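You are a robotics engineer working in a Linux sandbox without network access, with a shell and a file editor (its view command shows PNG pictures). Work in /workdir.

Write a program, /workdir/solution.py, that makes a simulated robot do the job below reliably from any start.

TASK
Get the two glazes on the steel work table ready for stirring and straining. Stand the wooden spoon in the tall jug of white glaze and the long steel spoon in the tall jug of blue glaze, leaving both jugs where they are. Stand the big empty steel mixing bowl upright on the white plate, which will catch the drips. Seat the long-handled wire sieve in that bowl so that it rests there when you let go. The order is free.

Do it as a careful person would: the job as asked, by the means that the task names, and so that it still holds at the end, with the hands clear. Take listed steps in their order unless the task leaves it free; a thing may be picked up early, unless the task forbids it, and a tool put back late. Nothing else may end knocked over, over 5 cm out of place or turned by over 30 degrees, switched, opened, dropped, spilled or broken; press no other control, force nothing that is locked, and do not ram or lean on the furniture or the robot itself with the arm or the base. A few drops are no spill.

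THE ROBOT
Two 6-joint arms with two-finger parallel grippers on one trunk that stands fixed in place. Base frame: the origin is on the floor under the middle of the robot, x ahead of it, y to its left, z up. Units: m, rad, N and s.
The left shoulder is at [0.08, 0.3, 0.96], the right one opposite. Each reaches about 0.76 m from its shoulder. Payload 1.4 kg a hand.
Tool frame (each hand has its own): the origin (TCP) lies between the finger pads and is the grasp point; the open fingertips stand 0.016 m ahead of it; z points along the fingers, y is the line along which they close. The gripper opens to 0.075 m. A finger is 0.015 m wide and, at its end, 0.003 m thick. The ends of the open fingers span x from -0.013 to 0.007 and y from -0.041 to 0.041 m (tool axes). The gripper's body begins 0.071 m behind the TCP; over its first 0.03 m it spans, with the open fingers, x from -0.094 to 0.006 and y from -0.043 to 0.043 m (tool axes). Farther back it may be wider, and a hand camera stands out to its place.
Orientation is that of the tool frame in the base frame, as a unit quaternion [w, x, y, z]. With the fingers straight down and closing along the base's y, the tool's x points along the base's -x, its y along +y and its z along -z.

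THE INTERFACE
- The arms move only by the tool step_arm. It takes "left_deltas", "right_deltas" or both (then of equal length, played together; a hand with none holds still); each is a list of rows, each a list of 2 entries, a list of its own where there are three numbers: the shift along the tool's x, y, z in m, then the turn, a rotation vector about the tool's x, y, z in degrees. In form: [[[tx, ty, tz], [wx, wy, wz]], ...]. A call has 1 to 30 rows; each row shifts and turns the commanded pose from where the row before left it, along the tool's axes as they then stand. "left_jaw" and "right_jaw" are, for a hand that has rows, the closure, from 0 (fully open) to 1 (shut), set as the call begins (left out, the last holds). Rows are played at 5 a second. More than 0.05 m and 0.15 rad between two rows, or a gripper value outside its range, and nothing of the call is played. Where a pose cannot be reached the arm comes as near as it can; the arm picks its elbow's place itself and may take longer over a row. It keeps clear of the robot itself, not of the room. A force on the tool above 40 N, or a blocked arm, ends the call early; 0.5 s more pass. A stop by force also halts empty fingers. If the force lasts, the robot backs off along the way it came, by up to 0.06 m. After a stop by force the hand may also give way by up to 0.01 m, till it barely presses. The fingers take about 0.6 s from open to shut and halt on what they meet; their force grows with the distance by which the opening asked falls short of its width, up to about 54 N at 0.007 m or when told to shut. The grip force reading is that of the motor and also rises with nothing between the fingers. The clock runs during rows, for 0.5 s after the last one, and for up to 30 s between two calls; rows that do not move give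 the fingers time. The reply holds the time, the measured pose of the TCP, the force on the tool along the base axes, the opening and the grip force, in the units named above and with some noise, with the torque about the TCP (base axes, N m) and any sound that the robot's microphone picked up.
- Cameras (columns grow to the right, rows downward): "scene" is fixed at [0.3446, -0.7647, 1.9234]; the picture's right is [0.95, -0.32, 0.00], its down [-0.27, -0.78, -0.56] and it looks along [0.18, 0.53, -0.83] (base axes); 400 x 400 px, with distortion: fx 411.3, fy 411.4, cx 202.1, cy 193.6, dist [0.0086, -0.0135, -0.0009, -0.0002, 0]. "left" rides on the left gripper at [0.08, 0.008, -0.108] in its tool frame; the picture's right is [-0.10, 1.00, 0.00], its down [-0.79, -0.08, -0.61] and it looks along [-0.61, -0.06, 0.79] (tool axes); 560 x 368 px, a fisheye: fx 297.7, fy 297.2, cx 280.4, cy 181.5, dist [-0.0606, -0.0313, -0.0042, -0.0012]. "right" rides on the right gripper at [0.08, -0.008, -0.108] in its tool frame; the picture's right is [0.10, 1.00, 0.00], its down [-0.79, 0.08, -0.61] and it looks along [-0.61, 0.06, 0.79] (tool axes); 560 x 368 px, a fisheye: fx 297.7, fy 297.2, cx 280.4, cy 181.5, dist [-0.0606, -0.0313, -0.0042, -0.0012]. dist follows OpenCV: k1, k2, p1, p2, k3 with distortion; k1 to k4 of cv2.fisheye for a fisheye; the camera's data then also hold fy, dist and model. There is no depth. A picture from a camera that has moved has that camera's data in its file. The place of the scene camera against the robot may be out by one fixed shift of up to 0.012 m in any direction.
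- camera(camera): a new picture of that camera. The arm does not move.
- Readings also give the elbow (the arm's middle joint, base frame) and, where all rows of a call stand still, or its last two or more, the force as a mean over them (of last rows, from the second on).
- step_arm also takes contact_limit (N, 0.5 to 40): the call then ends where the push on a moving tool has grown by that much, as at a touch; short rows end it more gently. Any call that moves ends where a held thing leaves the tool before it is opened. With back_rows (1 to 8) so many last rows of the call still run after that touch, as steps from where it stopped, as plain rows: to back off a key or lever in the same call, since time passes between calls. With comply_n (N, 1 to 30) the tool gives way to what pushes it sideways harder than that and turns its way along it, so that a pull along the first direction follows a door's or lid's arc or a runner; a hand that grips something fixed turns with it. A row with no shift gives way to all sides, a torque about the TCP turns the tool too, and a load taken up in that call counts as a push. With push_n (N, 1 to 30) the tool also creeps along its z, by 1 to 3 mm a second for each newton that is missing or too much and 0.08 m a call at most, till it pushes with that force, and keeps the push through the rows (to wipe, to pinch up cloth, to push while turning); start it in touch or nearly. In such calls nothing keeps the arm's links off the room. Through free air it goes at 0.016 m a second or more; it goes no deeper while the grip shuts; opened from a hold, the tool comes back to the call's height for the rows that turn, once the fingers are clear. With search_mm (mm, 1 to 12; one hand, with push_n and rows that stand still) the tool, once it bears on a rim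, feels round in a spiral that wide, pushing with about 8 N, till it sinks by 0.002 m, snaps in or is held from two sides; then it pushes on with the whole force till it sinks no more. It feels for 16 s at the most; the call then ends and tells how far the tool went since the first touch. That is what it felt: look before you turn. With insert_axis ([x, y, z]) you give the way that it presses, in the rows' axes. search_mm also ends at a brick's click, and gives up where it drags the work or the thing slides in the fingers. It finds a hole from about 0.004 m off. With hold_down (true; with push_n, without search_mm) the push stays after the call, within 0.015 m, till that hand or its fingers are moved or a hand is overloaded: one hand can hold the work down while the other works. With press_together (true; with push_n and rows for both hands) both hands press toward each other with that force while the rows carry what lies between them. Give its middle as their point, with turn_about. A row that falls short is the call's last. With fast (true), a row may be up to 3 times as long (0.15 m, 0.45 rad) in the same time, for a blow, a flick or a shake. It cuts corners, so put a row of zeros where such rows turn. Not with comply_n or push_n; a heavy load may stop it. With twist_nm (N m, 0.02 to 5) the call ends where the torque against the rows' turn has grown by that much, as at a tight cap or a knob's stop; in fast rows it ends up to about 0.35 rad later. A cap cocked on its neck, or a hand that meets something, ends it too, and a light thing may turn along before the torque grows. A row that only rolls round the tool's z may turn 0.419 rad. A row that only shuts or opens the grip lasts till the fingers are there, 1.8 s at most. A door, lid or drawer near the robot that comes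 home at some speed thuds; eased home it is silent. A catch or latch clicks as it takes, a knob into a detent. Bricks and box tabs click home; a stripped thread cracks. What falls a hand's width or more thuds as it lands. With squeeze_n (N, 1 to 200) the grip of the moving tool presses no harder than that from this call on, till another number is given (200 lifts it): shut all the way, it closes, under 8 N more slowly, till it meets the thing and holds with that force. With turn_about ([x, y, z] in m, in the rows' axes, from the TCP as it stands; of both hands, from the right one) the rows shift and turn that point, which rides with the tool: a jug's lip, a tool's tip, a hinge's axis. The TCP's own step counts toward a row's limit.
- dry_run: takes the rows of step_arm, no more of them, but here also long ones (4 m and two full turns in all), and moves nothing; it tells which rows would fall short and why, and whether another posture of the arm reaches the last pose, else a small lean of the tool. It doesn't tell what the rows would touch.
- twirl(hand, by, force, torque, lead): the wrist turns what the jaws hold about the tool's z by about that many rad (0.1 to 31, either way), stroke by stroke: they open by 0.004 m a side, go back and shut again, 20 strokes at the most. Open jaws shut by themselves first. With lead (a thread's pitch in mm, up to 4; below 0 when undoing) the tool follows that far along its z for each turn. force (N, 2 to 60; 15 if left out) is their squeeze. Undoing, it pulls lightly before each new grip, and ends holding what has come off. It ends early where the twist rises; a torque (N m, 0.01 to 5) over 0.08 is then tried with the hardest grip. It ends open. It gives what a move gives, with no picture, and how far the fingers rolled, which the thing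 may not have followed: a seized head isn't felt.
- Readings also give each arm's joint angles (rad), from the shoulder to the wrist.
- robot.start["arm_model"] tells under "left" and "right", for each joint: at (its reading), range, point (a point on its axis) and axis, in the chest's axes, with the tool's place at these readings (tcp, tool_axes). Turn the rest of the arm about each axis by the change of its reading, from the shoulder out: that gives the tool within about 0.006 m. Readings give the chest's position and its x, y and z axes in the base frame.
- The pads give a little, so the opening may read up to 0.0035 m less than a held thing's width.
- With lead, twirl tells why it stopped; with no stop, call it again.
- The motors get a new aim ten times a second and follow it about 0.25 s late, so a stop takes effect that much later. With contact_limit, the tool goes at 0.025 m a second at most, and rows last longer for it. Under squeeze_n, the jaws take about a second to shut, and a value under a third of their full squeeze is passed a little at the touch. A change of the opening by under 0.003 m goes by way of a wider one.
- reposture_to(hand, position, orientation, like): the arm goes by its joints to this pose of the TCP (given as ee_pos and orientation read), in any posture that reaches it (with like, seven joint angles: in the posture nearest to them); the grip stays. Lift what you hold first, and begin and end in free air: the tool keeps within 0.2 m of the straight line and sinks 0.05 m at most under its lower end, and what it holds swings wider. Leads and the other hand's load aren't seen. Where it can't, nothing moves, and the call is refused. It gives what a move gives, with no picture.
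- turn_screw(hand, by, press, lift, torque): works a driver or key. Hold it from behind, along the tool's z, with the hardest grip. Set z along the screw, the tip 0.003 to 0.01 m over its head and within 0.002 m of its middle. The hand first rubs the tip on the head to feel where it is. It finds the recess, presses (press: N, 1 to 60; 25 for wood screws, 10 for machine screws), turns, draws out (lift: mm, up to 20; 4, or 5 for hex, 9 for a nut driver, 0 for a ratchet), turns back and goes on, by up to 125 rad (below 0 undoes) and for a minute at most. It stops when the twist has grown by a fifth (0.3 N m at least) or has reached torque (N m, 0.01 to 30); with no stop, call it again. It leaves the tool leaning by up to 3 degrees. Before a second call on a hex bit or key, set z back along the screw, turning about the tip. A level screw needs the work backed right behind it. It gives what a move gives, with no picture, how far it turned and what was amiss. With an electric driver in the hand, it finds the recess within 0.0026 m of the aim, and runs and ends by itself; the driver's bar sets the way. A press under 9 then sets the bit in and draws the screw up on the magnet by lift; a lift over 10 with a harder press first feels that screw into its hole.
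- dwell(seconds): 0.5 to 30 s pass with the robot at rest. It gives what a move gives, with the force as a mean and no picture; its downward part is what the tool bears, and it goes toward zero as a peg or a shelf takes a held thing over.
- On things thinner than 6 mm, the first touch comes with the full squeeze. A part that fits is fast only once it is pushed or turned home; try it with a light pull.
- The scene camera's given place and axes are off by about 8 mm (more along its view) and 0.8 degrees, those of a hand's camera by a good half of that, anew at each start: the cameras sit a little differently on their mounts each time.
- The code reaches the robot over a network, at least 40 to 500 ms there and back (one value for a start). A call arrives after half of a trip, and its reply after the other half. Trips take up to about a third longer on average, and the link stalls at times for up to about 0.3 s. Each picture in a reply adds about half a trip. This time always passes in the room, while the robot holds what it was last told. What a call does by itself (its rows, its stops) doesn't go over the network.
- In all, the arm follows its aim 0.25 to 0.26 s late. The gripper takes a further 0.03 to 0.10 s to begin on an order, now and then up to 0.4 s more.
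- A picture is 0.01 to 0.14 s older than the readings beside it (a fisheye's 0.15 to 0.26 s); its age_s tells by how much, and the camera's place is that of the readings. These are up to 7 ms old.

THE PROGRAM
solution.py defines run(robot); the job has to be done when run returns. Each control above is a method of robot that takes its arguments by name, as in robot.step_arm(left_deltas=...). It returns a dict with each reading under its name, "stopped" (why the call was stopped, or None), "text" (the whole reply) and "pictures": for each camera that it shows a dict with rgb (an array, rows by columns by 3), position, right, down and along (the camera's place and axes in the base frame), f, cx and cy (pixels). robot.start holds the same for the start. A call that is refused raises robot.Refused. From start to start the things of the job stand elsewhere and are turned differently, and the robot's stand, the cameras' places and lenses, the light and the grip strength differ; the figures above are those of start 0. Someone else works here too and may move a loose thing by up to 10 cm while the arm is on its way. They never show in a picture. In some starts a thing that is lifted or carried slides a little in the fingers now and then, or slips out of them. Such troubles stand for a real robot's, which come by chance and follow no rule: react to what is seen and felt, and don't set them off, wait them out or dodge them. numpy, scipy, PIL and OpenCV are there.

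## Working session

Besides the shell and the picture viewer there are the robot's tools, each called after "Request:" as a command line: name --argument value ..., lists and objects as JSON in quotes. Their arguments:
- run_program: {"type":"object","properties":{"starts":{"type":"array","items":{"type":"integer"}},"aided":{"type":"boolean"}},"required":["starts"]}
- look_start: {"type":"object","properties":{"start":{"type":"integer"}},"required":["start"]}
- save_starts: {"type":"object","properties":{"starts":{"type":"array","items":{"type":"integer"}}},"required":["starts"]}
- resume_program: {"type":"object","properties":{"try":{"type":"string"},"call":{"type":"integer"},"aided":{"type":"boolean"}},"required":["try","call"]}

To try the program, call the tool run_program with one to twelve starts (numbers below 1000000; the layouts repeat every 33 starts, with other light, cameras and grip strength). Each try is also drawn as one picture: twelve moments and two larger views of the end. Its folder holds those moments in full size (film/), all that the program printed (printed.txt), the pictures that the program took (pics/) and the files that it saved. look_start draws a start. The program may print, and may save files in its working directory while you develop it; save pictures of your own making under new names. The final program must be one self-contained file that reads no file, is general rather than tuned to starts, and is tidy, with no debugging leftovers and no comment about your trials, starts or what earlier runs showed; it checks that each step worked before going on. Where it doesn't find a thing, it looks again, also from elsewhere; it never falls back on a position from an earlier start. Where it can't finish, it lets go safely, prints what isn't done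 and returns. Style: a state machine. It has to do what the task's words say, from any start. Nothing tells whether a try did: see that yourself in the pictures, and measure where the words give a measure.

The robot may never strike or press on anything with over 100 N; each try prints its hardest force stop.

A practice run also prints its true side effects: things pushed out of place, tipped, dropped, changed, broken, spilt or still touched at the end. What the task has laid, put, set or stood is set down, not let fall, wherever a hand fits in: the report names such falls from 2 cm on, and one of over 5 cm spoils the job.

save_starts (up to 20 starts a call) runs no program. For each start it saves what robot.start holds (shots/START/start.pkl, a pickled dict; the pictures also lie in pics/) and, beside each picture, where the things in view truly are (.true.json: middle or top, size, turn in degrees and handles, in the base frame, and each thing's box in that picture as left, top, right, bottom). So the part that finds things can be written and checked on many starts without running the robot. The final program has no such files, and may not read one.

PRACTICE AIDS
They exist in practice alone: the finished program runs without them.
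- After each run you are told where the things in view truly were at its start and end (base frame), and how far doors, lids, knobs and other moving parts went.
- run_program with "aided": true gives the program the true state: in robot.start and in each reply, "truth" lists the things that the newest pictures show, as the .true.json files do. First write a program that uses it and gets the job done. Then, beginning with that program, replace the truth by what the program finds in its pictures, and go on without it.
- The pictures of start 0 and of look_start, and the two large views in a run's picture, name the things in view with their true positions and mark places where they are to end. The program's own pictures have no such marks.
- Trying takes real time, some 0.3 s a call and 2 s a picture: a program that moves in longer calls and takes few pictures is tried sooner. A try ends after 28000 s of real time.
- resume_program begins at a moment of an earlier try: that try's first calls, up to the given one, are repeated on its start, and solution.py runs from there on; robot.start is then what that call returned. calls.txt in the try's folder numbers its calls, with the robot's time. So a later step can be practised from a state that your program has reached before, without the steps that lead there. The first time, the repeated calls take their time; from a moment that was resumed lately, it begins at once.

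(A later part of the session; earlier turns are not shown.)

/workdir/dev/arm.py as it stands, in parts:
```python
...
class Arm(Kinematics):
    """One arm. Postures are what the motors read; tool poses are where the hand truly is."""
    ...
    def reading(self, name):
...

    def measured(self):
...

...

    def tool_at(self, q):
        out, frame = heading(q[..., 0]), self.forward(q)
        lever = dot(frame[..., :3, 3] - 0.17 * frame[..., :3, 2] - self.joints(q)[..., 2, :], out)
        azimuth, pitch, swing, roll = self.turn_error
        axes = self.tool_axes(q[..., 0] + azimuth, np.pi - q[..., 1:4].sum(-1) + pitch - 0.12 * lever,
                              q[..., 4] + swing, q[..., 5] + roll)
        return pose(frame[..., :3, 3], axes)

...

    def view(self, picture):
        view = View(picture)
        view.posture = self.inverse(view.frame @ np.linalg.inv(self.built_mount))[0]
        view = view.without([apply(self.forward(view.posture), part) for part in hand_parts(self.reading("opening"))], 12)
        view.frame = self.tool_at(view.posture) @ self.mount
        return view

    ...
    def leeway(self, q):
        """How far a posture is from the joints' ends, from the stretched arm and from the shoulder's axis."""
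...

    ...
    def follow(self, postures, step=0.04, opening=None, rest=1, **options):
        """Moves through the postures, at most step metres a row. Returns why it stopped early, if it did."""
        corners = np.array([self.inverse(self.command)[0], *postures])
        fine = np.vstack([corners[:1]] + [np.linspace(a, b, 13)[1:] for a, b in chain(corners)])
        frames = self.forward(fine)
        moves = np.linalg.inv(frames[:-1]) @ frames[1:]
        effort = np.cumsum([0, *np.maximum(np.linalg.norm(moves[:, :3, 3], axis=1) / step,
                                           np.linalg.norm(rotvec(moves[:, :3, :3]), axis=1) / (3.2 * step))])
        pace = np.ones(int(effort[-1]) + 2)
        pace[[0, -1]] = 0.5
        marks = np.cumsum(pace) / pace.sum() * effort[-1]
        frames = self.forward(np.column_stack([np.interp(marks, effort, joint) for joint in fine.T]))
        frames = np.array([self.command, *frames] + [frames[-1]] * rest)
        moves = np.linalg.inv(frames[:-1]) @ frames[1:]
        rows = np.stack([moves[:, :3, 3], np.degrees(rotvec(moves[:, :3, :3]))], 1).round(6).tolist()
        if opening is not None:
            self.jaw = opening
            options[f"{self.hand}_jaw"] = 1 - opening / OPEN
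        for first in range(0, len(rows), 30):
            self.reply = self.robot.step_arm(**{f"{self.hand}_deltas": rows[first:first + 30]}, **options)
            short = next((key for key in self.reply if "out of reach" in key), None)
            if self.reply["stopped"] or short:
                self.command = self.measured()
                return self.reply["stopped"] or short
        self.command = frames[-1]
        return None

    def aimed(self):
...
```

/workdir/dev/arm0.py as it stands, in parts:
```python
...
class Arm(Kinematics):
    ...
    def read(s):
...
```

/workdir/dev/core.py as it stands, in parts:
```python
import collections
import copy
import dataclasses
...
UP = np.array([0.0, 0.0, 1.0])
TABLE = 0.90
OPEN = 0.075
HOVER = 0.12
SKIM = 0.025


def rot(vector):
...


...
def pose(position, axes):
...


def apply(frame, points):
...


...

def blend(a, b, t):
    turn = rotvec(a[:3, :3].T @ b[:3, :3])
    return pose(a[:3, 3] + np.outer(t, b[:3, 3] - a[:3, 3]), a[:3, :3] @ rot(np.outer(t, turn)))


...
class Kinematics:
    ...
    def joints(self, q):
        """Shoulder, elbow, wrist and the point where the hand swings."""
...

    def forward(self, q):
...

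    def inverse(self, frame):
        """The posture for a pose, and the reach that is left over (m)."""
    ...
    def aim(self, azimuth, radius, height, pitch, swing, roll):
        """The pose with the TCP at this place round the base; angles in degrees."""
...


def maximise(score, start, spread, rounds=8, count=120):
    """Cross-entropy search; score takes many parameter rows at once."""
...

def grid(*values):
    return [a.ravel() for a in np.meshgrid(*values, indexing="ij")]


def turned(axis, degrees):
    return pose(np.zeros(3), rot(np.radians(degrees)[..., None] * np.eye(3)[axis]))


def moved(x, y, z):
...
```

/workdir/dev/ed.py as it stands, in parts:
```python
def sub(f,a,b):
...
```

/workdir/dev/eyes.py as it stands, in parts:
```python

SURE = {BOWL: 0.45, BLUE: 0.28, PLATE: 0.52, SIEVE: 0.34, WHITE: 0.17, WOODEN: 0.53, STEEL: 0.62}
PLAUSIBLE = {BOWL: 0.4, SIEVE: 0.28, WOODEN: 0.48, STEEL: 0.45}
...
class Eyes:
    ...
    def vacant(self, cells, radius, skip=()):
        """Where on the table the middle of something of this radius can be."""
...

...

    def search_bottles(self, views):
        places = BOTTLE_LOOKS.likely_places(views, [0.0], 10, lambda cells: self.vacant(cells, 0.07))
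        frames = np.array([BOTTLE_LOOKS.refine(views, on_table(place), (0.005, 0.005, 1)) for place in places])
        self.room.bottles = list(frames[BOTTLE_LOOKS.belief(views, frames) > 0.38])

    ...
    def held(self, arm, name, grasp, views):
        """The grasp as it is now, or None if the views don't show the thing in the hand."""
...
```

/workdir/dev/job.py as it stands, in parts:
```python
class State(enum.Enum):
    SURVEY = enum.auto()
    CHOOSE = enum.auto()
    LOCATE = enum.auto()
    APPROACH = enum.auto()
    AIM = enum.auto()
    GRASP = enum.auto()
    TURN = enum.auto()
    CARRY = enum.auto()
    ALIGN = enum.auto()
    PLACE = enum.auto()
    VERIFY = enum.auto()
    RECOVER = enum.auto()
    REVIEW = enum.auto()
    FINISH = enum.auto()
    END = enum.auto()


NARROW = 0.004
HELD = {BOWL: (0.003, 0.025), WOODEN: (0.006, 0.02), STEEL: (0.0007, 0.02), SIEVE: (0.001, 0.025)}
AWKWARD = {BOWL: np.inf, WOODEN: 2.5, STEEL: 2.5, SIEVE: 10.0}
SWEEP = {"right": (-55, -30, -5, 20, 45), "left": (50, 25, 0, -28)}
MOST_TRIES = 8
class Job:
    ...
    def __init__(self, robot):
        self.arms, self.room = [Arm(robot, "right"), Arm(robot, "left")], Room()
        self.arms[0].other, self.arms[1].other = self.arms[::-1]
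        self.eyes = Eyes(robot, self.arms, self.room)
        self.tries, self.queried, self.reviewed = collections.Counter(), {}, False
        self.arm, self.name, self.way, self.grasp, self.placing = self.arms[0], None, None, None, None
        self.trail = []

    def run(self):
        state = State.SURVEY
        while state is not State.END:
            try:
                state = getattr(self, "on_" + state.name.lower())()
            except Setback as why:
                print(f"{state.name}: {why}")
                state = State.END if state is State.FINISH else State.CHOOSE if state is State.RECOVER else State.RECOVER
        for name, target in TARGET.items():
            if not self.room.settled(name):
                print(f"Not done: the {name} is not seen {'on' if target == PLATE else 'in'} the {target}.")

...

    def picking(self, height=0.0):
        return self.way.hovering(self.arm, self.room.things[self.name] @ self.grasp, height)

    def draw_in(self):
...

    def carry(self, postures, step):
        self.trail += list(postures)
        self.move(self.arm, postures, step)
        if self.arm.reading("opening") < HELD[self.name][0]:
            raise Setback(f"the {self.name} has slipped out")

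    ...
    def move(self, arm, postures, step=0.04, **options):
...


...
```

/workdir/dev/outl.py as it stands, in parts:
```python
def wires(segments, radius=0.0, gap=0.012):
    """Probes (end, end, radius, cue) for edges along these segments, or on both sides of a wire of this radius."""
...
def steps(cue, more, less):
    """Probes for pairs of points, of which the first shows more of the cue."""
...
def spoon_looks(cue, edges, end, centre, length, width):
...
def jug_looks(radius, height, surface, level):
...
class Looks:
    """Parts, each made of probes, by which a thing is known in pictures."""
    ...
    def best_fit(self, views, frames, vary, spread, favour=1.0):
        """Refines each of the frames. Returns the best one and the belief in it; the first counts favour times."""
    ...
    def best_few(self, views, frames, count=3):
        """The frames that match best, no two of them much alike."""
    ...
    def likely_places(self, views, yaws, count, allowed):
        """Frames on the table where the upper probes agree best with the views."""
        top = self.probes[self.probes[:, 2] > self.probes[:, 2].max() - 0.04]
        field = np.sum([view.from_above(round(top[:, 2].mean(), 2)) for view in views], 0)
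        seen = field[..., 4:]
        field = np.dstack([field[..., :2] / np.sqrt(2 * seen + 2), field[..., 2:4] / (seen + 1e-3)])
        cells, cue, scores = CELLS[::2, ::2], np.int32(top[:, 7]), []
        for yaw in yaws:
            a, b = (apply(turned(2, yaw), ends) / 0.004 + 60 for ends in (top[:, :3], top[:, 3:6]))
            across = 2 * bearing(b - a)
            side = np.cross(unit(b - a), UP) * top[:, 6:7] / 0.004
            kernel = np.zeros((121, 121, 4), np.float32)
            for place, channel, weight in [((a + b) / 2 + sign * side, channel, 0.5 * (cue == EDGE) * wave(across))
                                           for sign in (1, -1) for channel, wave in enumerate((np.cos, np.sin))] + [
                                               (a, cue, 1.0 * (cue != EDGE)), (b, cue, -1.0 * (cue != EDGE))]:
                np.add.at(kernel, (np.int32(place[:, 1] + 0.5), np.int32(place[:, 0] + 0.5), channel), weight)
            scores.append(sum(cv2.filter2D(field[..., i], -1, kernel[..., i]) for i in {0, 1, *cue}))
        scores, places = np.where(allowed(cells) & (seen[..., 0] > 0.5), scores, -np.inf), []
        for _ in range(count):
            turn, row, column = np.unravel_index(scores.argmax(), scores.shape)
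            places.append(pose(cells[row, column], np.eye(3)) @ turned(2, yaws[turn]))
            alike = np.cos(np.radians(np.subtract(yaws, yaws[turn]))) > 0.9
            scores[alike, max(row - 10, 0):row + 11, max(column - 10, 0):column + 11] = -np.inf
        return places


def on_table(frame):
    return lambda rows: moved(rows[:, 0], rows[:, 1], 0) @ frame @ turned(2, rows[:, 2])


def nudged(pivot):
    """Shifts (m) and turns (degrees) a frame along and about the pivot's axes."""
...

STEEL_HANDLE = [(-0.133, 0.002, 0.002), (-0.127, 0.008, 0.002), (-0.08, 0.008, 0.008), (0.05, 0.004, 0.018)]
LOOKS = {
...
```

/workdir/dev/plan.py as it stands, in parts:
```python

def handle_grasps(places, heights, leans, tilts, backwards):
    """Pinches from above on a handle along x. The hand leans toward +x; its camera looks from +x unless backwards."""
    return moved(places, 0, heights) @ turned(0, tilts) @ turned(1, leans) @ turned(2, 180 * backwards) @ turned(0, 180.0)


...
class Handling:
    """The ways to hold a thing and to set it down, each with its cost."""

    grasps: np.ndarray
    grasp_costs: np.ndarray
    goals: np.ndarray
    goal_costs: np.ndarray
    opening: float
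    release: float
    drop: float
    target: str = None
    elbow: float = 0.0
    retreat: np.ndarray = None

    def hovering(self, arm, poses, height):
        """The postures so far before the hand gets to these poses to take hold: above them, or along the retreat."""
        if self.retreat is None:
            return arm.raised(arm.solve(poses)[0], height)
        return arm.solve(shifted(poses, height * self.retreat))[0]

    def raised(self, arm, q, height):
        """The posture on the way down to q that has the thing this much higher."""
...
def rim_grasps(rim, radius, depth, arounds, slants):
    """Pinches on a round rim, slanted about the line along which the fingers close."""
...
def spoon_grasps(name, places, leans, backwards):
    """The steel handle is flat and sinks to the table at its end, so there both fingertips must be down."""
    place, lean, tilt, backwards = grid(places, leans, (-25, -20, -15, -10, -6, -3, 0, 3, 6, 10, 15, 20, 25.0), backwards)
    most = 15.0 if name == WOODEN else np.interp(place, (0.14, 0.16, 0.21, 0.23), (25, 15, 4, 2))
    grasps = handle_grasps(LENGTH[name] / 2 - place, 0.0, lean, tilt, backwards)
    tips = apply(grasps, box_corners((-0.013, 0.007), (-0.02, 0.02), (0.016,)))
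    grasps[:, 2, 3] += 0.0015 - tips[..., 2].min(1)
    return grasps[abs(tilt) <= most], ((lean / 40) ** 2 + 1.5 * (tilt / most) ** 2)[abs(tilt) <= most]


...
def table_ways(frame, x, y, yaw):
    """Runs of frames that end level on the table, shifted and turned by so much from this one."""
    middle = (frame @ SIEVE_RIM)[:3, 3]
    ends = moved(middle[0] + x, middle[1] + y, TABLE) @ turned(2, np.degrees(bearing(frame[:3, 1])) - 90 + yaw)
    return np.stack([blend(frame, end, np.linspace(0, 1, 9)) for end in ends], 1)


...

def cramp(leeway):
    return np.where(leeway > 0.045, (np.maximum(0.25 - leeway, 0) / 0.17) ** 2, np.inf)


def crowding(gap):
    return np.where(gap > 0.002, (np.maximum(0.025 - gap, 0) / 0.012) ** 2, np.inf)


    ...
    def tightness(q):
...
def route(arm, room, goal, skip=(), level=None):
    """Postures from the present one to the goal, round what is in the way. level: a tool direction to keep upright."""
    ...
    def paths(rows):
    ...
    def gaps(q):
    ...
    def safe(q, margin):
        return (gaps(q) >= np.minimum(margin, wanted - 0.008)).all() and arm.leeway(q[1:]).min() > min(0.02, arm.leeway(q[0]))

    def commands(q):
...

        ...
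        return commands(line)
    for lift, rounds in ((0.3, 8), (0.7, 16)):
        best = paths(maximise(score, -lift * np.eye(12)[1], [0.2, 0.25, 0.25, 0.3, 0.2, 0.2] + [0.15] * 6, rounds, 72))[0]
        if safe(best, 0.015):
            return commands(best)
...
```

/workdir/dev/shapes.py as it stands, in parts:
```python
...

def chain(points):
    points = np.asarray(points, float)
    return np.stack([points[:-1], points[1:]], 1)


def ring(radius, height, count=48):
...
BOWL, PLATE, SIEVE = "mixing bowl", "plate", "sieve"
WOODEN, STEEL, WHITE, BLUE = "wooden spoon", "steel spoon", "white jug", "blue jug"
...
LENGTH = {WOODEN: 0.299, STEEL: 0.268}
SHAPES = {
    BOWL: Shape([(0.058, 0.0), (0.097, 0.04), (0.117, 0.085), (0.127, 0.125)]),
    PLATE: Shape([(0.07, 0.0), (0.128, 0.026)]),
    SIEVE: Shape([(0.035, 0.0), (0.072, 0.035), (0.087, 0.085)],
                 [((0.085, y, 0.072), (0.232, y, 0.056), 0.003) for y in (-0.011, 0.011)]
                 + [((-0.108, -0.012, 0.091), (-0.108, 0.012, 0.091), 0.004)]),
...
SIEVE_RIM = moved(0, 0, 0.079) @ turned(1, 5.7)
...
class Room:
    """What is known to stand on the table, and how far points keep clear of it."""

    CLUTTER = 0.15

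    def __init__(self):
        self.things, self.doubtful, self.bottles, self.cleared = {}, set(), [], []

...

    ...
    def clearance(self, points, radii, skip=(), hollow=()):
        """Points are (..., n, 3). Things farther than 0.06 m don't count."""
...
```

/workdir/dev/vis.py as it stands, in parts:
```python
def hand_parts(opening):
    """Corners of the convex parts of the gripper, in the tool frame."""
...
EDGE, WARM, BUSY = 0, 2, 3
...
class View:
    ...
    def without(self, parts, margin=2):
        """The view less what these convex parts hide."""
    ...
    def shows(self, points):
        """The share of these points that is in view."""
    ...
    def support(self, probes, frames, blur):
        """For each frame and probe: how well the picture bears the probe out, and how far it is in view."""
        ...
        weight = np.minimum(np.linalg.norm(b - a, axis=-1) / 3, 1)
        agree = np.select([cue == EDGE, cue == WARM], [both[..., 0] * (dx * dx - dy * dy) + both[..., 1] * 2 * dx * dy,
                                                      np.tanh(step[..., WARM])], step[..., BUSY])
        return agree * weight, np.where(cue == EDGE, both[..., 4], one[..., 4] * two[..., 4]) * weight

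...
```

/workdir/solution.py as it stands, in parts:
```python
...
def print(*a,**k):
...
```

Request:
run_program --starts '[223,200,204,211]' --aided true

```text
start 223: the program ran to its end; ended at 390 s after 211 calls; force stops 0; side effects: none; picture: runs/037_start223/film.png
truly, at the start (base frame, m): wooden spoon middle [0.46, -0.38, 0.908], turned 90.0 degrees; white glaze jug middle [0.482, -0.151, 1.002], turned -75.0 degrees; serving spoon middle [0.52, -0.4, 0.911], turned 90.0 degrees; blue glaze jug middle [0.492, -0.018, 1.0], turned 16.0 degrees; steel mixing bowl middle [0.65, -0.4, 0.962], turned 90.0 degrees; plate top [0.515, 0.21, 0.905], turned 90.0 degrees; sieve middle [0.526, 0.535, 0.946], turned 176.0 degrees; teal gel colour middle [0.478, -0.597, 0.956], turned 85.0 degrees; white plate middle [0.515, 0.21, 0.913], turned 90.0 degrees; egg yellow gel colour middle [0.49, -0.649, 0.956], turned 100.0 degrees; lid middle [0.478, -0.597, 1.008], turned 85.0 degrees; white gel colour middle [0.478, -0.701, 0.956], turned 115.0 degrees; lid middle [0.49, -0.649, 1.008], turned 100.0 degrees; lid middle [0.478, -0.701, 1.008], turned 115.0 degrees; red rubber spatula middle [0.534, -0.817, 1.02], turned 101.0 degrees; utensil crock middle [0.54, -0.84, 0.98], turned 90.0 degrees
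truly, at the end (base frame, m): wooden spoon middle [0.46, -0.38, 0.908], turned 90.0 degrees; white glaze jug middle [0.482, -0.151, 1.002], turned -75.0 degrees; serving spoon middle [0.52, -0.4, 0.911], turned 90.0 degrees; blue glaze jug middle [0.492, -0.018, 1.0], turned 16.0 degrees; steel mixing bowl middle [0.516, 0.211, 0.967], turned 141.0 degrees; plate top [0.515, 0.21, 0.905], turned 90.0 degrees; sieve middle [0.523, 0.291, 0.991], turned 92.0 degrees; lid middle [0.478, -0.597, 1.008], turned 85.0 degrees; lid middle [0.49, -0.649, 1.008], turned 100.0 degrees; lid middle [0.478, -0.701, 1.008], turned 115.0 degrees; teal gel colour middle [0.478, -0.597, 0.956], turned 85.0 degrees; egg yellow gel colour middle [0.49, -0.649, 0.956], turned 100.0 degrees
CARRY: left at the edge on purpose
Not done: the wooden spoon is not seen in the white jug.
Not done: the steel spoon is not seen in the blue jug.

start 200: the program ran to its end; ended at 444 s after 214 calls; force stops 0; side effects: none; picture: runs/037_start200/film.png
truly, at the start (base frame, m): wooden spoon middle [0.46, -0.38, 0.908], turned 90.0 degrees; white glaze jug middle [0.482, -0.151, 1.002], turned -75.0 degrees; serving spoon middle [0.52, -0.4, 0.911], turned 90.0 degrees; blue glaze jug middle [0.492, -0.018, 1.0], turned 16.0 degrees; steel mixing bowl middle [0.65, -0.4, 0.962], turned 90.0 degrees; plate top [0.515, 0.21, 0.905], turned 90.0 degrees; sieve middle [0.419, 0.556, 0.946], turned -172.0 degrees; teal gel colour middle [0.478, -0.597, 0.956], turned 85.0 degrees; white plate middle [0.515, 0.21, 0.913], turned 90.0 degrees; egg yellow gel colour middle [0.49, -0.649, 0.956], turned 100.0 degrees; lid middle [0.478, -0.597, 1.008], turned 85.0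 degrees; white gel colour middle [0.478, -0.701, 0.956], turned 115.0 degrees; lid middle [0.49, -0.649, 1.008], turned 100.0 degrees; lid middle [0.478, -0.701, 1.008], turned 115.0 degrees; red rubber spatula middle [0.534, -0.817, 1.02], turned 101.0 degrees; utensil crock middle [0.54, -0.84, 0.98], turned 90.0 degrees
truly, at the end (base frame, m): wooden spoon middle [0.46, -0.38, 0.908], turned 90.0 degrees; white glaze jug middle [0.482, -0.151, 1.002], turned -75.0 degrees; serving spoon middle [0.52, -0.4, 0.911], turned 90.0 degrees; blue glaze jug middle [0.492, -0.018, 1.0], turned 16.0 degrees; steel mixing bowl middle [0.517, 0.219, 0.967], turned 135.0 degrees; sieve middle [0.526, 0.295, 0.99], turned 91.0 degrees; lid middle [0.478, -0.597, 1.008], turned 85.0 degrees; lid middle [0.49, -0.649, 1.008], turned 100.0 degrees; lid middle [0.478, -0.701, 1.008], turned 115.0 degrees; teal gel colour middle [0.478, -0.597, 0.956], turned 85.0 degrees; egg yellow gel colour middle [0.49, -0.649, 0.956], turned 100.0 degrees
CARRY: left at the edge on purpose
Not done: the wooden spoon is not seen in the white jug.
Not done: the steel spoon is not seen in the blue jug.

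start 204: the program ran to its end; ended at 287 s after 138 calls; force stops 0; side effects: none; picture: runs/037_start204/film.png
truly, at the start (base frame, m): wooden spoon middle [0.46, -0.43, 0.908], turned 90.0 degrees; white glaze jug middle [0.482, -0.201, 1.002], turned -75.0 degrees; griddle stand middle [-1.065, -0.272, 0.325], turned 90.0 degrees; serving spoon middle [0.52, -0.45, 0.911], turned 90.0 degrees; blue glaze jug middle [0.492, -0.068, 1.0], turned 16.0 degrees; steel mixing bowl middle [0.65, -0.45, 0.962], turned 90.0 degrees; plate top [0.515, 0.16, 0.905], turned 90.0 degrees; sieve middle [0.528, 0.463, 0.946], turned 178.0 degrees; white plate middle [0.515, 0.16, 0.913], turned 90.0 degrees; teal gel colour middle [0.478, -0.647, 0.956], turned 85.0 degrees; large sponge crumb middle [0.492, 0.012, 0.904], turned 110.0 degrees; lid middle [0.478, -0.647, 1.008], turned 85.0 degrees; egg yellow gel colour middle [0.49, -0.699, 0.956], turned 100.0 degrees; lid middle [0.49, -0.699, 1.008], turned 100.0 degrees; white gel colour middle [0.478, -0.751, 0.956], turned 115.0 degrees; lid middle [0.478, -0.751, 1.008], turned 115.0 degrees
truly, at the end (base frame, m): wooden spoon middle [0.46, -0.43, 0.908], turned 90.0 degrees; white glaze jug middle [0.482, -0.201, 1.002], turned -75.0 degrees; griddle stand middle [-1.065, -0.272, 0.325], turned 90.0 degrees; serving spoon middle [0.52, -0.45, 0.911], turned 90.0 degrees; blue glaze jug middle [0.492, -0.068, 1.0], turned 16.0 degrees; steel mixing bowl middle [0.517, 0.166, 0.967], turned 132.0 degrees; plate top [0.515, 0.16, 0.905], turned 90.0 degrees; sieve middle [0.481, 0.235, 0.99], turned 113.0 degrees; lid middle [0.478, -0.647, 1.008], turned 85.0 degrees; lid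 middle [0.49, -0.699, 1.008], turned 100.0 degrees; teal gel colour middle [0.478, -0.647, 0.956], turned 85.0 degrees; lid middle [0.478, -0.751, 1.008], turned 115.0 degrees
Not done: the wooden spoon is not seen in the white jug.
Not done: the steel spoon is not seen in the blue jug.

start 211: the program ran to its end; ended at 273 s after 145 calls; force stops 0; side effects: none; picture: runs/037_start211/film.png
truly, at the start (base frame, m): wooden spoon middle [0.46, -0.38, 0.908], turned 90.0 degrees; white glaze jug middle [0.482, -0.151, 1.002], turned -75.0 degrees; serving spoon middle [0.52, -0.4, 0.911], turned 90.0 degrees; blue glaze jug middle [0.492, -0.018, 1.0], turned 16.0 degrees; steel mixing bowl middle [0.65, -0.4, 0.962], turned 90.0 degrees; plate top [0.515, 0.21, 0.905], turned 90.0 degrees; sieve middle [0.483, 0.527, 0.946], turned -91.0 degrees; teal gel colour middle [0.478, -0.597, 0.956], turned 85.0 degrees; white plate middle [0.515, 0.21, 0.913], turned 90.0 degrees; egg yellow gel colour middle [0.49, -0.649, 0.956], turned 100.0 degrees; lid middle [0.478, -0.597, 1.008], turned 85.0 degrees; white gel colour middle [0.478, -0.701, 0.956], turned 115.0 degrees; lid middle [0.49, -0.649, 1.008], turned 100.0 degrees; lid middle [0.478, -0.701, 1.008], turned 115.0 degrees; red rubber spatula middle [0.534, -0.817, 1.02], turned 101.0 degrees; utensil crock middle [0.54, -0.84, 0.98], turned 90.0 degrees
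truly, at the end (base frame, m): wooden spoon middle [0.46, -0.38, 0.908], turned 90.0 degrees; white glaze jug middle [0.482, -0.151, 1.002], turned -75.0 degrees; serving spoon middle [0.52, -0.4, 0.911], turned 90.0 degrees; blue glaze jug middle [0.492, -0.018, 1.0], turned 16.0 degrees; steel mixing bowl middle [0.522, 0.211, 0.967], turned 136.0 degrees; plate top [0.515, 0.21, 0.905], turned 90.0 degrees; sieve middle [0.492, 0.139, 0.99], turned -122.0 degrees; lid middle [0.478, -0.597, 1.008], turned 85.0 degrees; lid middle [0.478, -0.701, 1.008], turned 115.0 degrees; teal gel colour middle [0.478, -0.597, 0.956], turned 85.0 degrees; egg yellow gel colour middle [0.49, -0.649, 0.956], turned 100.0 degrees
Not done: the wooden spoon is not seen in the white jug.
Not done: the steel spoon is not seen in the blue jug.
```

```bash
cd /workdir/dev && mkdir -p bak22 && cp core.py shapes.py vis.py outl.py eyes.py arm.py plan.py job.py bak22/ && cat > lint.py <<'E'
import ast,re,collections
s=open('/workdir/solution.py').read(); t=ast.parse(s)
words=collections.Counter(re.findall(r'[A-Za-z_]\w*',s))
for n in ast.walk(t):
    if isinstance(n,(ast.FunctionDef,ast.ClassDef)) and words[n.name]<2 and not n.name.startswith(('on_','__')): print('unused def',n.name)
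    if isinstance(n,ast.Name) and isinstance(n.ctx,ast.Store) and words[n.id]<2: print('unused name',n.id,n.lineno)
    if isinstance(n,ast.Attribute) and isinstance(n.ctx,ast.Store) and words[n.attr]<2: print('unused attr',n.attr,n.lineno)
    if isinstance(n,ast.FunctionDef):
        loads={x.id for x in ast.walk(n) if isinstance(x,ast.Name) and isinstance(x.ctx,ast.Load)}
        for x in ast.walk(n):
            if isinstance(x,ast.Name) and isinstance(x.ctx,ast.Store) and x.id not in loads and x.id!='_': print('unused local',n.name,x.id)
        for a in n.args.args:
            if a.arg not in loads and a.arg!='self': print('unused arg',n.name,a.arg)
for i,l in enumerate(s.split('\n'),1):
    if len(l)>120: print(i,len(l),l.strip()[:200])
E
./mkd.sh && python3 lint.py
```

```text
263 124 if frame[2, 2] > 0.99 and not any(n == name and np.linalg.norm(at - frame[:2, 3]) < 0.03 for n, at in self.cleared):
300 121 free = np.max([back - flat[near, 0]] + [SHAPES[name].radius + 0.025 - np.linalg.norm(flat[near, :2] - at, axis=1)
388 121 corners = np.vstack([(corners[:, None] * t + corners * (1 - t)).reshape(-1, 3) for t in (0.25, 0.5)])
409 126 side = np.stack([-dy, dx], -1) * (2 * self.focal[0] * probes[:, 6] / np.linalg.norm(first + last, axis=-1))[..., None]
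517 124 return sum((np.array(view.support(self.probes, frames, blur)) @ self.parts for view in views if view.shows(points)),
591 124 return lambda frame: lambda rows: pivot @ pose(rows[:, :3], rot(np.radians(rows[:, 3:]))) @ np.linalg.inv(pivot) @ frame
597 138 PLATE: Looks([*np.split(wires(ring(0.1275, 0.025, 72)), 4), steps(BUSY, ring(0.1275, 0.025, 16)[:, 0], ring(0.05, 0.005, 16)[:, 0])]),
598 138 BLUE: Looks(jug_looks(0.0644, 0.2, 0.056, 0.063) + np.split(steps(WARM, ring(0.12, 0.0, 12)[:, 0], ring(0.035, 0.063, 12)[:, 0]), 2)),
601 136 WOODEN: Looks(spoon_looks(WARM, wires(chain([(-0.148, 0, 0.006), (0.064, 0, 0.008)]), 0.0055, 0.008), -0.149, 0.107, 0.044, 0.024)),
665 122 guesses = looks.best_few([view], vary(np.eye(4))(np.column_stack([np.zeros((len(yaw), 3)), pitch, yaw, 0 * yaw])))
683 121 free &= np.linalg.norm(cells[..., :2] - frame[:2, 3], axis=-1) > SHAPES[name].wall[-1, 0] + radius - 0.03
694 122 return self.vacant(cells, radius, partners) & (np.linalg.norm(cells[..., :2] - last[:2, 3], axis=-1) < within)
718 121 """The best frame with the rim near one of these places, for a leaning bowl or a sieve tipped onto its handle."""
720 129 x, y, yaw, tilt = grid(*[(-0.012, 0.0, 0.012)] * 2, np.arange(0, 360, 20.0 if name == BOWL else 5.0), (12.0, 21.0, 30.0))
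754 128 """The thing's frame, set sideways to where this hand's view has it. That takes out what is amiss in the hand's pose."""
757 121 x, y, z = grid(np.arange(-0.018, 0.019, 0.006), np.arange(-0.027, 0.028, 0.003), np.arange(-0.012, 0.013, 0.006))
758 123 frame = looks.best_fit([view], looks.best_few([view], vary(last)(np.column_stack([x, y, z, 0 * x, 0 * x, 0 * x]))),
773 130 slide, pivot, roll = grid(np.arange(-0.09, 0.05, 0.01), np.arange(-45, 46, 2.5), (-90.0, 90.0) if on_edge else (0.0,))
799 126 lambda frame: nudged(frame @ moved(0, 0, 0.08))(frame), (0.008, 0.008, 0.008, 6, 4, 3))
872 122 view = view.without([apply(self.forward(view.posture), part) for part in hand_parts(self.reading("opening"))], 12)
968 122 return moved(places, 0, heights) @ turned(0, tilts) @ turned(1, leans) @ turned(2, 180 * backwards) @ turned(0, 180.0)
1013 123 short, yaw, x, y = grid((0.0, 0.03, 0.06), np.arange(0, 360, 5.0), *[np.arange(-12, 13, 4.0) if loose else (0.0,)] * 2)
1022 122 place, lean, tilt, backwards = grid(places, leans, (-25, -20, -15, -10, -6, -3, 0, 3, 6, 10, 15, 20, 25.0), backwards)
1043 123 grasps, around, slant = rim_grasps(SIEVE_RIM, 0.085, 0.015, np.r_[-130:-39:10.0, 40:131:10.0], np.arange(-30, 61, 7.5))
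1052 125 yaw, aside, pitch, roll = grid(np.arange(0, 360, 10.0), (-0.01, 0.0, 0.01), *[(-8.0, 0.0, 8.0) if loose else (0.0,)] * 2)
1136 134 cost = costs[i] + tightness(np.linspace(postures[i], way.raised(arm, postures[i], way.drop), int(way.drop / 0.025) + 2)).max()
1198 130 return np.minimum(np.minimum(room.clearance(points, radii, skip), points[..., 2] - radii - TABLE).min(-1), beside.min(-1))
1206 126 cost = (np.maximum(wanted - gaps(q), 0) ** 2).sum(1) * 3000 + (np.maximum(0.07 - arm.leeway(q), 0) ** 2).sum(1) * 3000
1212 126 return (gaps(q) >= np.minimum(margin, wanted - 0.008)).all() and arm.leeway(q[1:]).min() > min(0.02, arm.leeway(q[0]))
1220 122 best = paths(maximise(score, -lift * np.eye(12)[1], [0.2, 0.25, 0.25, 0.3, 0.2, 0.2] + [0.15] * 6, rounds, 72))[0]
1269 121 state = State.END if state is State.FINISH else State.CHOOSE if state is State.RECOVER else State.RECOVER
1277 142 self.move(arm, [up, arm.raised(up, 0.1), arm.inverse(arm.aim(45 * np.sign(arm.base[1]), 0.26, 1.2, 50, 0, 0))[0]], opening=NARROW)
1459 125 self.carry(route(arm, self.room, self.way.raised(arm, self.placing, self.way.drop + 0.03), (name,), level), 0.03)
```

```bash
cd /workdir/dev && cat > tidy.py <<'E'
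from ed import sub
# ---- core
sub('core.py','import collections\n','''"""Stands a spoon in each jug of glaze, the mixing bowl on the plate and the sieve in the bowl.

The things are found by fitting their outlines to pictures. Grasps and ways are planned for the arm's own joints.
Job, at the end of the file, is the state machine. Lengths are in metres; a frame or pose is a 4 x 4 matrix.
"""

import collections
''')
sub('core.py','''TABLE = 0.90
OPEN = 0.075
HOVER = 0.12
SKIM = 0.025

''','''TABLE = 0.90    # height of the table's top
OPEN = 0.075    # the gripper's widest opening
NARROW = 0.004  # the opening with which an empty hand travels
HOVER = 0.12    # how far above a thing the hand stops to look
SKIM = 0.025    # how far above the table the sieve is first moved


# Geometry

''')
sub('job.py','NARROW = 0.004\n','')
sub('core.py','def turned(axis, degrees):\n','def turned(axis, degrees):\n    """Frames turned about the x, y or z axis (0, 1 or 2)."""\n')
sub('core.py','def chain(points):\n','def chain(points):\n    """The segments between successive points."""\n')
sub('core.py','def blend(a, b, t):\n','def blend(a, b, t):\n    """The frames at these shares of the way from a to b."""\n')
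sub('core.py','def grid(*values):\n','def grid(*values):\n    """All combinations of the values, as one flat array for each."""\n')
# ---- shapes
s=open('shapes.py').read(); open('shapes.py','w').write('\n\n# The things and the room\n'+s[1:] if s.startswith('\n\n') else s)
sub('shapes.py','''        if frame[2, 2] > 0.99 and not any(n == name and np.linalg.norm(at - frame[:2, 3]) < 0.03 for n, at in self.cleared):
''','''        known = any(other == name and np.linalg.norm(at - frame[:2, 3]) < 0.03 for other, at in self.cleared)
        if frame[2, 2] > 0.99 and not known:
''')
sub('shapes.py','''        free = np.max([back - flat[near, 0]] + [SHAPES[name].radius + 0.025 - np.linalg.norm(flat[near, :2] - at, axis=1)
                                                for name, at in self.cleared], axis=0)
''','''        spots = [SHAPES[name].radius + 0.025 - np.linalg.norm(flat[near, :2] - at, axis=1) for name, at in self.cleared]
        free = np.max([back - flat[near, 0], *spots], axis=0)
''')
sub('shapes.py','''    """What is known to stand on the table, and how far points keep clear of it."""
''','''    """What is known to stand on the table, and how far points keep clear of it.

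    Behind the jugs the table counts as cluttered up to the height CLUTTER, save where a known thing has stood.
    """
''')
# ---- vis
s=open('vis.py').read(); open('vis.py','w').write('\n\n# Pictures\n'+s[1:])
sub('vis.py','''                    corners = np.vstack([(corners[:, None] * t + corners * (1 - t)).reshape(-1, 3) for t in (0.25, 0.5)])
''','''                    corners = np.reshape([corners[:, None] * t + corners * (1 - t) for t in (0.25, 0.5)], (-1, 3))
''')
sub('vis.py','''        side = np.stack([-dy, dx], -1) * (2 * self.focal[0] * probes[:, 6] / np.linalg.norm(first + last, axis=-1))[..., None]
''','''        radius = 2 * self.focal[0] * probes[:, 6] / np.linalg.norm(first + last, axis=-1)
        side = np.stack([-dy, dx], -1) * radius[..., None]
''')
sub('vis.py','''        agree = np.select([cue == EDGE, cue == WARM], [both[..., 0] * (dx * dx - dy * dy) + both[..., 1] * 2 * dx * dy,
                                                      np.tanh(step[..., WARM])], step[..., BUSY])
''','''        along = both[..., 0] * (dx * dx - dy * dy) + both[..., 1] * 2 * dx * dy
        agree = np.select([cue == EDGE, cue == WARM], [along, np.tanh(step[..., WARM])], step[..., BUSY])
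''')
# ---- outl
s=open('outl.py').read(); open('outl.py','w').write('\n\n# How the things look\n'+s[1:])
sub('outl.py','''        return sum((np.array(view.support(self.probes, frames, blur)) @ self.parts for view in views if view.shows(points)),
                   np.zeros((2, len(frames), self.parts.shape[1])))
''','''        supports = (np.array(view.support(self.probes, frames, blur)) for view in views if view.shows(points))
        return sum((support @ self.parts for support in supports), np.zeros((2, len(frames), self.parts.shape[1])))
''')
sub('outl.py','''    return lambda frame: lambda rows: pivot @ pose(rows[:, :3], rot(np.radians(rows[:, 3:]))) @ np.linalg.inv(pivot) @ frame
''','''    back = np.linalg.inv(pivot)
    return lambda frame: lambda rows: pivot @ pose(rows[:, :3], rot(np.radians(rows[:, 3:]))) @ back @ frame
''')
sub('outl.py','def on_table(frame):\n','def on_table(frame):\n    """Shifts (m) and turns (degrees) a frame on the table\'s top."""\n')
sub('outl.py','''    PLATE: Looks([*np.split(wires(ring(0.1275, 0.025, 72)), 4), steps(BUSY, ring(0.1275, 0.025, 16)[:, 0], ring(0.05, 0.005, 16)[:, 0])]),
    BLUE: Looks(jug_looks(0.0644, 0.2, 0.056, 0.063) + np.split(steps(WARM, ring(0.12, 0.0, 12)[:, 0], ring(0.035, 0.063, 12)[:, 0]), 2)),
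''','''    PLATE: Looks([*np.split(wires(ring(0.1275, 0.025, 72)), 4),
                  steps(BUSY, ring(0.1275, 0.025, 16)[:, 0], ring(0.05, 0.005, 16)[:, 0])]),
    BLUE: Looks([*jug_looks(0.0644, 0.2, 0.056, 0.063),
                 *np.split(steps(WARM, ring(0.12, 0.0, 12)[:, 0], ring(0.035, 0.063, 12)[:, 0]), 2)]),
''')
sub('outl.py','''    WOODEN: Looks(spoon_looks(WARM, wires(chain([(-0.148, 0, 0.006), (0.064, 0, 0.008)]), 0.0055, 0.008), -0.149, 0.107, 0.044, 0.024)),
''','''    WOODEN: Looks(spoon_looks(WARM, wires(chain(WOODEN_HANDLE), 0.0055, 0.008), -0.149, 0.107, 0.044, 0.024)),
''')
sub('outl.py','STEEL_HANDLE = [','WOODEN_HANDLE = [(-0.148, 0, 0.006), (0.064, 0, 0.008)]\nSTEEL_HANDLE = [')
sub('outl.py','''            for place, channel, weight in [((a + b) / 2 + sign * side, channel, 0.5 * (cue == EDGE) * wave(across))
                                           for sign in (1, -1) for channel, wave in enumerate((np.cos, np.sin))] + [
                                               (a, cue, 1.0 * (cue != EDGE)), (b, cue, -1.0 * (cue != EDGE))]:
''','''            edges = [((a + b) / 2 + sign * side, channel, 0.5 * (cue == EDGE) * wave(across))
                     for sign in (1, -1) for channel, wave in enumerate((np.cos, np.sin))]
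            for place, channel, weight in edges + [(a, cue, 1.0 * (cue != EDGE)), (b, cue, -1.0 * (cue != EDGE))]:
''')
# ---- eyes
s=open('eyes.py').read(); open('eyes.py','w').write('\n\n# Finding and checking\n'+s[1:])
sub('eyes.py','SURE = {BOWL','# The least belief with which a thing counts as found: lying on the table, seen from near by, and leaning.\nSURE = {BOWL')
sub('eyes.py','''        guesses = looks.best_few([view], vary(np.eye(4))(np.column_stack([np.zeros((len(yaw), 3)), pitch, yaw, 0 * yaw])))
''','''        rows = np.column_stack([np.zeros((len(yaw), 3)), pitch, yaw, 0 * yaw])
        guesses = looks.best_few([view], vary(np.eye(4))(rows))
''')
sub('eyes.py','''                free &= np.linalg.norm(cells[..., :2] - frame[:2, 3], axis=-1) > SHAPES[name].wall[-1, 0] + radius - 0.03
''','''                apart = np.linalg.norm(cells[..., :2] - frame[:2, 3], axis=-1)
                free &= apart > SHAPES[name].wall[-1, 0] + radius - 0.03
''')
sub('eyes.py','''            return self.vacant(cells, radius, partners) & (np.linalg.norm(cells[..., :2] - last[:2, 3], axis=-1) < within)
''','''            near = np.linalg.norm(cells[..., :2] - last[:2, 3], axis=-1) < within
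            return near & self.vacant(cells, radius, partners)
''')
sub('eyes.py','"""The best frame with the rim near one of these places, for a leaning bowl or a sieve tipped onto its handle."""','"""The best frame near one of these places for a leaning bowl or a sieve tipped onto its handle."""')
sub('eyes.py','''        x, y, yaw, tilt = grid(*[(-0.012, 0.0, 0.012)] * 2, np.arange(0, 360, 20.0 if name == BOWL else 5.0), (12.0, 21.0, 30.0))
''','''        yaws = np.arange(0, 360, 20.0 if name == BOWL else 5.0)
        x, y, yaw, tilt = grid(*[(-0.012, 0.0, 0.012)] * 2, yaws, (12.0, 21.0, 30.0))
''')
sub('eyes.py','''"""The thing's frame, set sideways to where this hand's view has it. That takes out what is amiss in the hand's pose."""''','''"""The thing's frame, set sideways to where this hand's view has it, which takes out the hand's own error."""''')
sub('eyes.py','''        x, y, z = grid(np.arange(-0.018, 0.019, 0.006), np.arange(-0.027, 0.028, 0.003), np.arange(-0.012, 0.013, 0.006))
        frame = looks.best_fit([view], looks.best_few([view], vary(last)(np.column_stack([x, y, z, 0 * x, 0 * x, 0 * x]))),
                               vary, (0.004, 0.003, 0.004, 2, 2, 2))[0]
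''','''        x, y, z = grid(0.006 * np.arange(-3, 4), 0.003 * np.arange(-9, 10), 0.006 * np.arange(-2, 3))
        guesses = looks.best_few([view], vary(last)(np.column_stack([x, y, z, 0 * x, 0 * x, 0 * x])))
        frame = looks.best_fit([view], guesses, vary, (0.004, 0.003, 0.004, 2, 2, 2))[0]
''')
sub('eyes.py','''            slide, pivot, roll = grid(np.arange(-0.09, 0.05, 0.01), np.arange(-45, 46, 2.5), (-90.0, 90.0) if on_edge else (0.0,))
''','''            rolls = (-90.0, 90.0) if on_edge else (0.0,)
            slide, pivot, roll = grid(np.arange(-0.09, 0.05, 0.01), np.arange(-45, 46, 2.5), rolls)
''')
sub('eyes.py','''                                       lambda frame: nudged(frame @ moved(0, 0, 0.08))(frame), (0.008, 0.008, 0.008, 6, 4, 3))
''','''                                       lambda frame: nudged(frame @ moved(0, 0, 0.08))(frame),
                                       (0.008, 0.008, 0.008, 6, 4, 3))
''')
sub('eyes.py','    def search_bottles(self, views):\n','    def search_bottles(self, views):\n        """Seeks the small bottles of colour, which the arms must keep clear of."""\n')
# ---- arm
s=open('arm.py').read(); open('arm.py','w').write('\n\n# The arms\n'+s[1:])
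sub('arm.py','''        view = view.without([apply(self.forward(view.posture), part) for part in hand_parts(self.reading("opening"))], 12)
''','''        hand = self.forward(view.posture)
        view = view.without([apply(hand, part) for part in hand_parts(self.reading("opening"))], 12)
''')
sub('arm.py','    def view(self, picture):\n','    def view(self, picture):\n        """The view for a picture of this arm\'s camera, less the gripper itself."""\n')
sub('arm.py','    def tool_at(self, q):\n','    def tool_at(self, q):\n        """The true pose for a posture, with the joints\' errors and the sag of the wrist."""\n')
sub('arm.py','''            self.reply = self.robot.step_arm(**{f"{self.hand}_deltas": rows[first:first + 30]}, **options)
            short = next((key for key in self.reply if "out of reach" in key), None)
            if self.reply["stopped"] or short:
                self.command = self.measured()
                return self.reply["stopped"] or short
        self.command = frames[-1]
        return None
''','''            self.reply = self.robot.step_arm(**{f"{self.hand}_deltas": rows[first:first + 30]}, **options)
            stop = self.reply["stopped"] or next((key for key in self.reply if "out of reach" in key), None)
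            self.command = self.measured() if stop else frames[min(first + 30, len(rows))]
            if stop:
                return stop
        return None
''')
# ---- plan
s=open('plan.py').read(); open('plan.py','w').write('\n\n# Planning\n'+s[1:])
sub('plan.py','''    return moved(places, 0, heights) @ turned(0, tilts) @ turned(1, leans) @ turned(2, 180 * backwards) @ turned(0, 180.0)
''','''    return moved(places, 0, 0) @ turned(0, tilts) @ turned(1, leans) @ turned(2, 180 * backwards) @ turned(0, 180.0)
''')
sub('plan.py','def handle_grasps(places, heights, leans, tilts, backwards):','def handle_grasps(places, leans, tilts, backwards):')
sub('plan.py','handle_grasps(LENGTH[name] / 2 - place, 0.0, lean, tilt, backwards)','handle_grasps(LENGTH[name] / 2 - place, lean, tilt, backwards)')
sub('plan.py','''    short, yaw, x, y = grid((0.0, 0.03, 0.06), np.arange(0, 360, 5.0), *[np.arange(-12, 13, 4.0) if loose else (0.0,)] * 2)
''','''    tilts = np.arange(-12, 13, 4.0) if loose else (0.0,)
    short, yaw, x, y = grid((0.0, 0.03, 0.06), np.arange(0, 360, 5.0), tilts, tilts)
''')
sub('plan.py','''    place, lean, tilt, backwards = grid(places, leans, (-25, -20, -15, -10, -6, -3, 0, 3, 6, 10, 15, 20, 25.0), backwards)
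''','''    tilts = (-25, -20, -15, -10, -6, -3, 0, 3, 6, 10, 15, 20, 25.0)
    place, lean, tilt, backwards = grid(places, leans, tilts, backwards)
''')
sub('plan.py','''    grasps, around, slant = rim_grasps(SIEVE_RIM, 0.085, 0.015, np.r_[-130:-39:10.0, 40:131:10.0], np.arange(-30, 61, 7.5))
''','''    arounds = np.r_[-130:-39:10.0, 40:131:10.0]
    grasps, around, slant = rim_grasps(SIEVE_RIM, 0.085, 0.015, arounds, np.arange(-30, 61, 7.5))
''')
sub('plan.py','''    yaw, aside, pitch, roll = grid(np.arange(0, 360, 10.0), (-0.01, 0.0, 0.01), *[(-8.0, 0.0, 8.0) if loose else (0.0,)] * 2)
''','''    tilts = (-8.0, 0.0, 8.0) if loose else (0.0,)
    yaw, aside, pitch, roll = grid(np.arange(0, 360, 10.0), (-0.01, 0.0, 0.01), tilts, tilts)
''')
sub('plan.py','''        cost = costs[i] + tightness(np.linspace(postures[i], way.raised(arm, postures[i], way.drop), int(way.drop / 0.025) + 2)).max()
''','''        descent = np.linspace(postures[i], way.raised(arm, postures[i], way.drop), int(way.drop / 0.025) + 2)
        cost = costs[i] + tightness(descent).max()
''')
sub('plan.py','''        return np.minimum(np.minimum(room.clearance(points, radii, skip), points[..., 2] - radii - TABLE).min(-1), beside.min(-1))
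''','''        above = points[..., 2] - radii - TABLE
        return np.minimum(np.minimum(room.clearance(points, radii, skip), above).min(-1), beside.min(-1))
''')
sub('plan.py','''        cost = (np.maximum(wanted - gaps(q), 0) ** 2).sum(1) * 3000 + (np.maximum(0.07 - arm.leeway(q), 0) ** 2).sum(1) * 3000
''','''        cost = 3000 * (np.maximum(wanted - gaps(q), 0) ** 2 + np.maximum(0.07 - arm.leeway(q), 0) ** 2).sum(1)
''')
sub('plan.py','''        return (gaps(q) >= np.minimum(margin, wanted - 0.008)).all() and arm.leeway(q[1:]).min() > min(0.02, arm.leeway(q[0]))
''','''        clear = (gaps(q) >= np.minimum(margin, wanted - 0.008)).all()
        return clear and arm.leeway(q[1:]).min() > min(0.02, arm.leeway(q[0]))
''')
sub('plan.py','''    for lift, rounds in ((0.3, 8), (0.7, 16)):
        best = paths(maximise(score, -lift * np.eye(12)[1], [0.2, 0.25, 0.25, 0.3, 0.2, 0.2] + [0.15] * 6, rounds, 72))[0]
''','''    spread = [0.2, 0.25, 0.25, 0.3, 0.2, 0.2] + [0.15] * 6
    for lift, rounds in ((0.3, 8), (0.7, 16)):
        best = paths(maximise(score, -lift * np.eye(12)[1], spread, rounds, 72))[0]
''')
sub('plan.py','def cramp(leeway):\n','def cramp(leeway):\n    """The cost of a posture that is near the end of the arm\'s range."""\n')
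sub('plan.py','def crowding(gap):\n','def crowding(gap):\n    """The cost of passing this near to something."""\n')
sub('plan.py','''    grasps: np.ndarray
    grasp_costs: np.ndarray
    goals: np.ndarray
    goal_costs: np.ndarray
    opening: float
    release: float
    drop: float
    target: str = None
    elbow: float = 0.0
    retreat: np.ndarray = None
''','''    grasps: np.ndarray          # tool poses in the thing's frame
    grasp_costs: np.ndarray
    goals: np.ndarray           # the thing's frames once it is set down
    goal_costs: np.ndarray
    opening: float              # of the fingers, to take hold
    release: float              # of the fingers, to let go
    drop: float                 # the height from which it is lowered
    target: str = None          # what it is set on or in, unless that is the table
    elbow: float = 0.0          # the elbow's share in lowering it
    retreat: np.ndarray = None  # from where the hand comes, unless from above
''')
sub('plan.py','''    """Runs of frames that end level on the table, shifted and turned by so much from this one."""
    middle = (frame @ SIEVE_RIM)[:3, 3]
''','''    """Runs of frames that end level on the table, shifted and turned by so much from this one."""
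    middle = frame[:3, 3] + SIEVE_RIM[2, 3] * frame[:3, 2]
''')
# ---- job
s=open('job.py').read(); open('job.py','w').write('\n\n# The job\n'+s[1:])
sub('job.py','''            except Setback as why:
                print(f"{state.name}: {why}")
                state = State.END if state is State.FINISH else State.CHOOSE if state is State.RECOVER else State.RECOVER
''','''            except (Setback, self.robot.Refused) as why:
                print(f"{state.name}: {why}")
                state = {State.FINISH: State.END, State.RECOVER: State.CHOOSE}.get(state, State.RECOVER)
''')
sub('job.py','''        self.arms, self.room = [Arm(robot, "right"), Arm(robot, "left")], Room()
''','''        self.robot, self.arms, self.room = robot, [Arm(robot, "right"), Arm(robot, "left")], Room()
''')
sub('job.py','''            self.move(arm, [up, arm.raised(up, 0.1), arm.inverse(arm.aim(45 * np.sign(arm.base[1]), 0.26, 1.2, 50, 0, 0))[0]], opening=NARROW)
''','''            aside = arm.inverse(arm.aim(45 * np.sign(arm.base[1]), 0.26, 1.2, 50, 0, 0))[0]
            self.move(arm, [up, arm.raised(up, 0.1), aside], opening=NARROW)
''')
sub('job.py','''            self.carry(route(arm, self.room, self.way.raised(arm, self.placing, self.way.drop + 0.03), (name,), level), 0.03)
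''','''            over = self.way.raised(arm, self.placing, self.way.drop + 0.03)
            self.carry(route(arm, self.room, over, (name,), level), 0.03)
''')
sub('job.py','''    SURVEY = enum.auto()
    CHOOSE = enum.auto()
    LOCATE = enum.auto()
    APPROACH = enum.auto()
    AIM = enum.auto()
    GRASP = enum.auto()
    TURN = enum.auto()
    CARRY = enum.auto()
    ALIGN = enum.auto()
    PLACE = enum.auto()
    VERIFY = enum.auto()
    RECOVER = enum.auto()
    REVIEW = enum.auto()
    FINISH = enum.auto()
''','''    SURVEY = enum.auto()    # look over the table, calibrate the cameras and find the things
    CHOOSE = enum.auto()    # pick the next thing that is not yet in its place
    LOCATE = enum.auto()    # look again for whatever is in doubt
    APPROACH = enum.auto()  # plan the grasp and bring the hand over it
    AIM = enum.auto()       # check from near by that the thing is still there
    GRASP = enum.auto()     # go down, shut the fingers and check their opening
    TURN = enum.auto()      # lay an awkward thing afresh on the table
    CARRY = enum.auto()     # lift it and take it to above its target
    ALIGN = enum.auto()     # check how it sits in the hand, and that the target is still there
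    PLACE = enum.auto()     # lower it, let go and draw back
    VERIFY = enum.auto()    # check that it is in its place
    RECOVER = enum.auto()   # after a setback: put back what is held and free the hand
    REVIEW = enum.auto()    # check once more that everything is in its place
    FINISH = enum.auto()    # take both hands clear
''')
sub('job.py','HELD = {','# The openings that show a thing to be in the fingers.\nHELD = {')
sub('job.py','AWKWARD = {','# The cost of a grasp above which turning the thing first is considered.\nAWKWARD = {')
sub('job.py','SWEEP = {','# The azimuths (degrees) from which each arm looks over the table.\nSWEEP = {')
sub('job.py','    def picking(self, height=0.0):\n','    def picking(self, height=0.0):\n        """The posture for the planned grasp, or this far short of it."""\n')
sub('job.py','    def carry(self, postures, step):\n','    def carry(self, postures, step):\n        """Moves the held thing, notes the way back and checks that it is still held."""\n')
E
python3 tidy.py && ./mkd.sh && python3 lint.py; cd ..; OMP_NUM_THREADS=1 python3 -c "import solution; print('ok')"; grep -n -B3 -A2 "^# [A-Z][a-z ]*$" solution.py | head -90
```

```text
okTraceback (most recent call last):
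  File "/workdir/dev/tidy.py", line 28, in <module>
    sub('core.py','def chain(points):\n','def chain(points):\n    """The segments between successive points."""\n')
    ~~~^^^^^^^^^^^^^^^^^^^^^^^^^^^^^^^^^^^^^^^^^^^^^^^^^^^^^^^^^^^^^^^^^^^^^^^^^^^^^^^^^^^^^^^^^^^^^^^^^^^^^^^^^^^^
  File "/workdir/dev/ed.py", line 2, in sub
    s=open(f).read(); assert s.count(a)==1,(f,a,s.count(a)); open(f,'w').write(s.replace(a,b))
                             ^^^^^^^^^^^^^
AssertionError: ('core.py', 'def chain(points):\n', 0)
```

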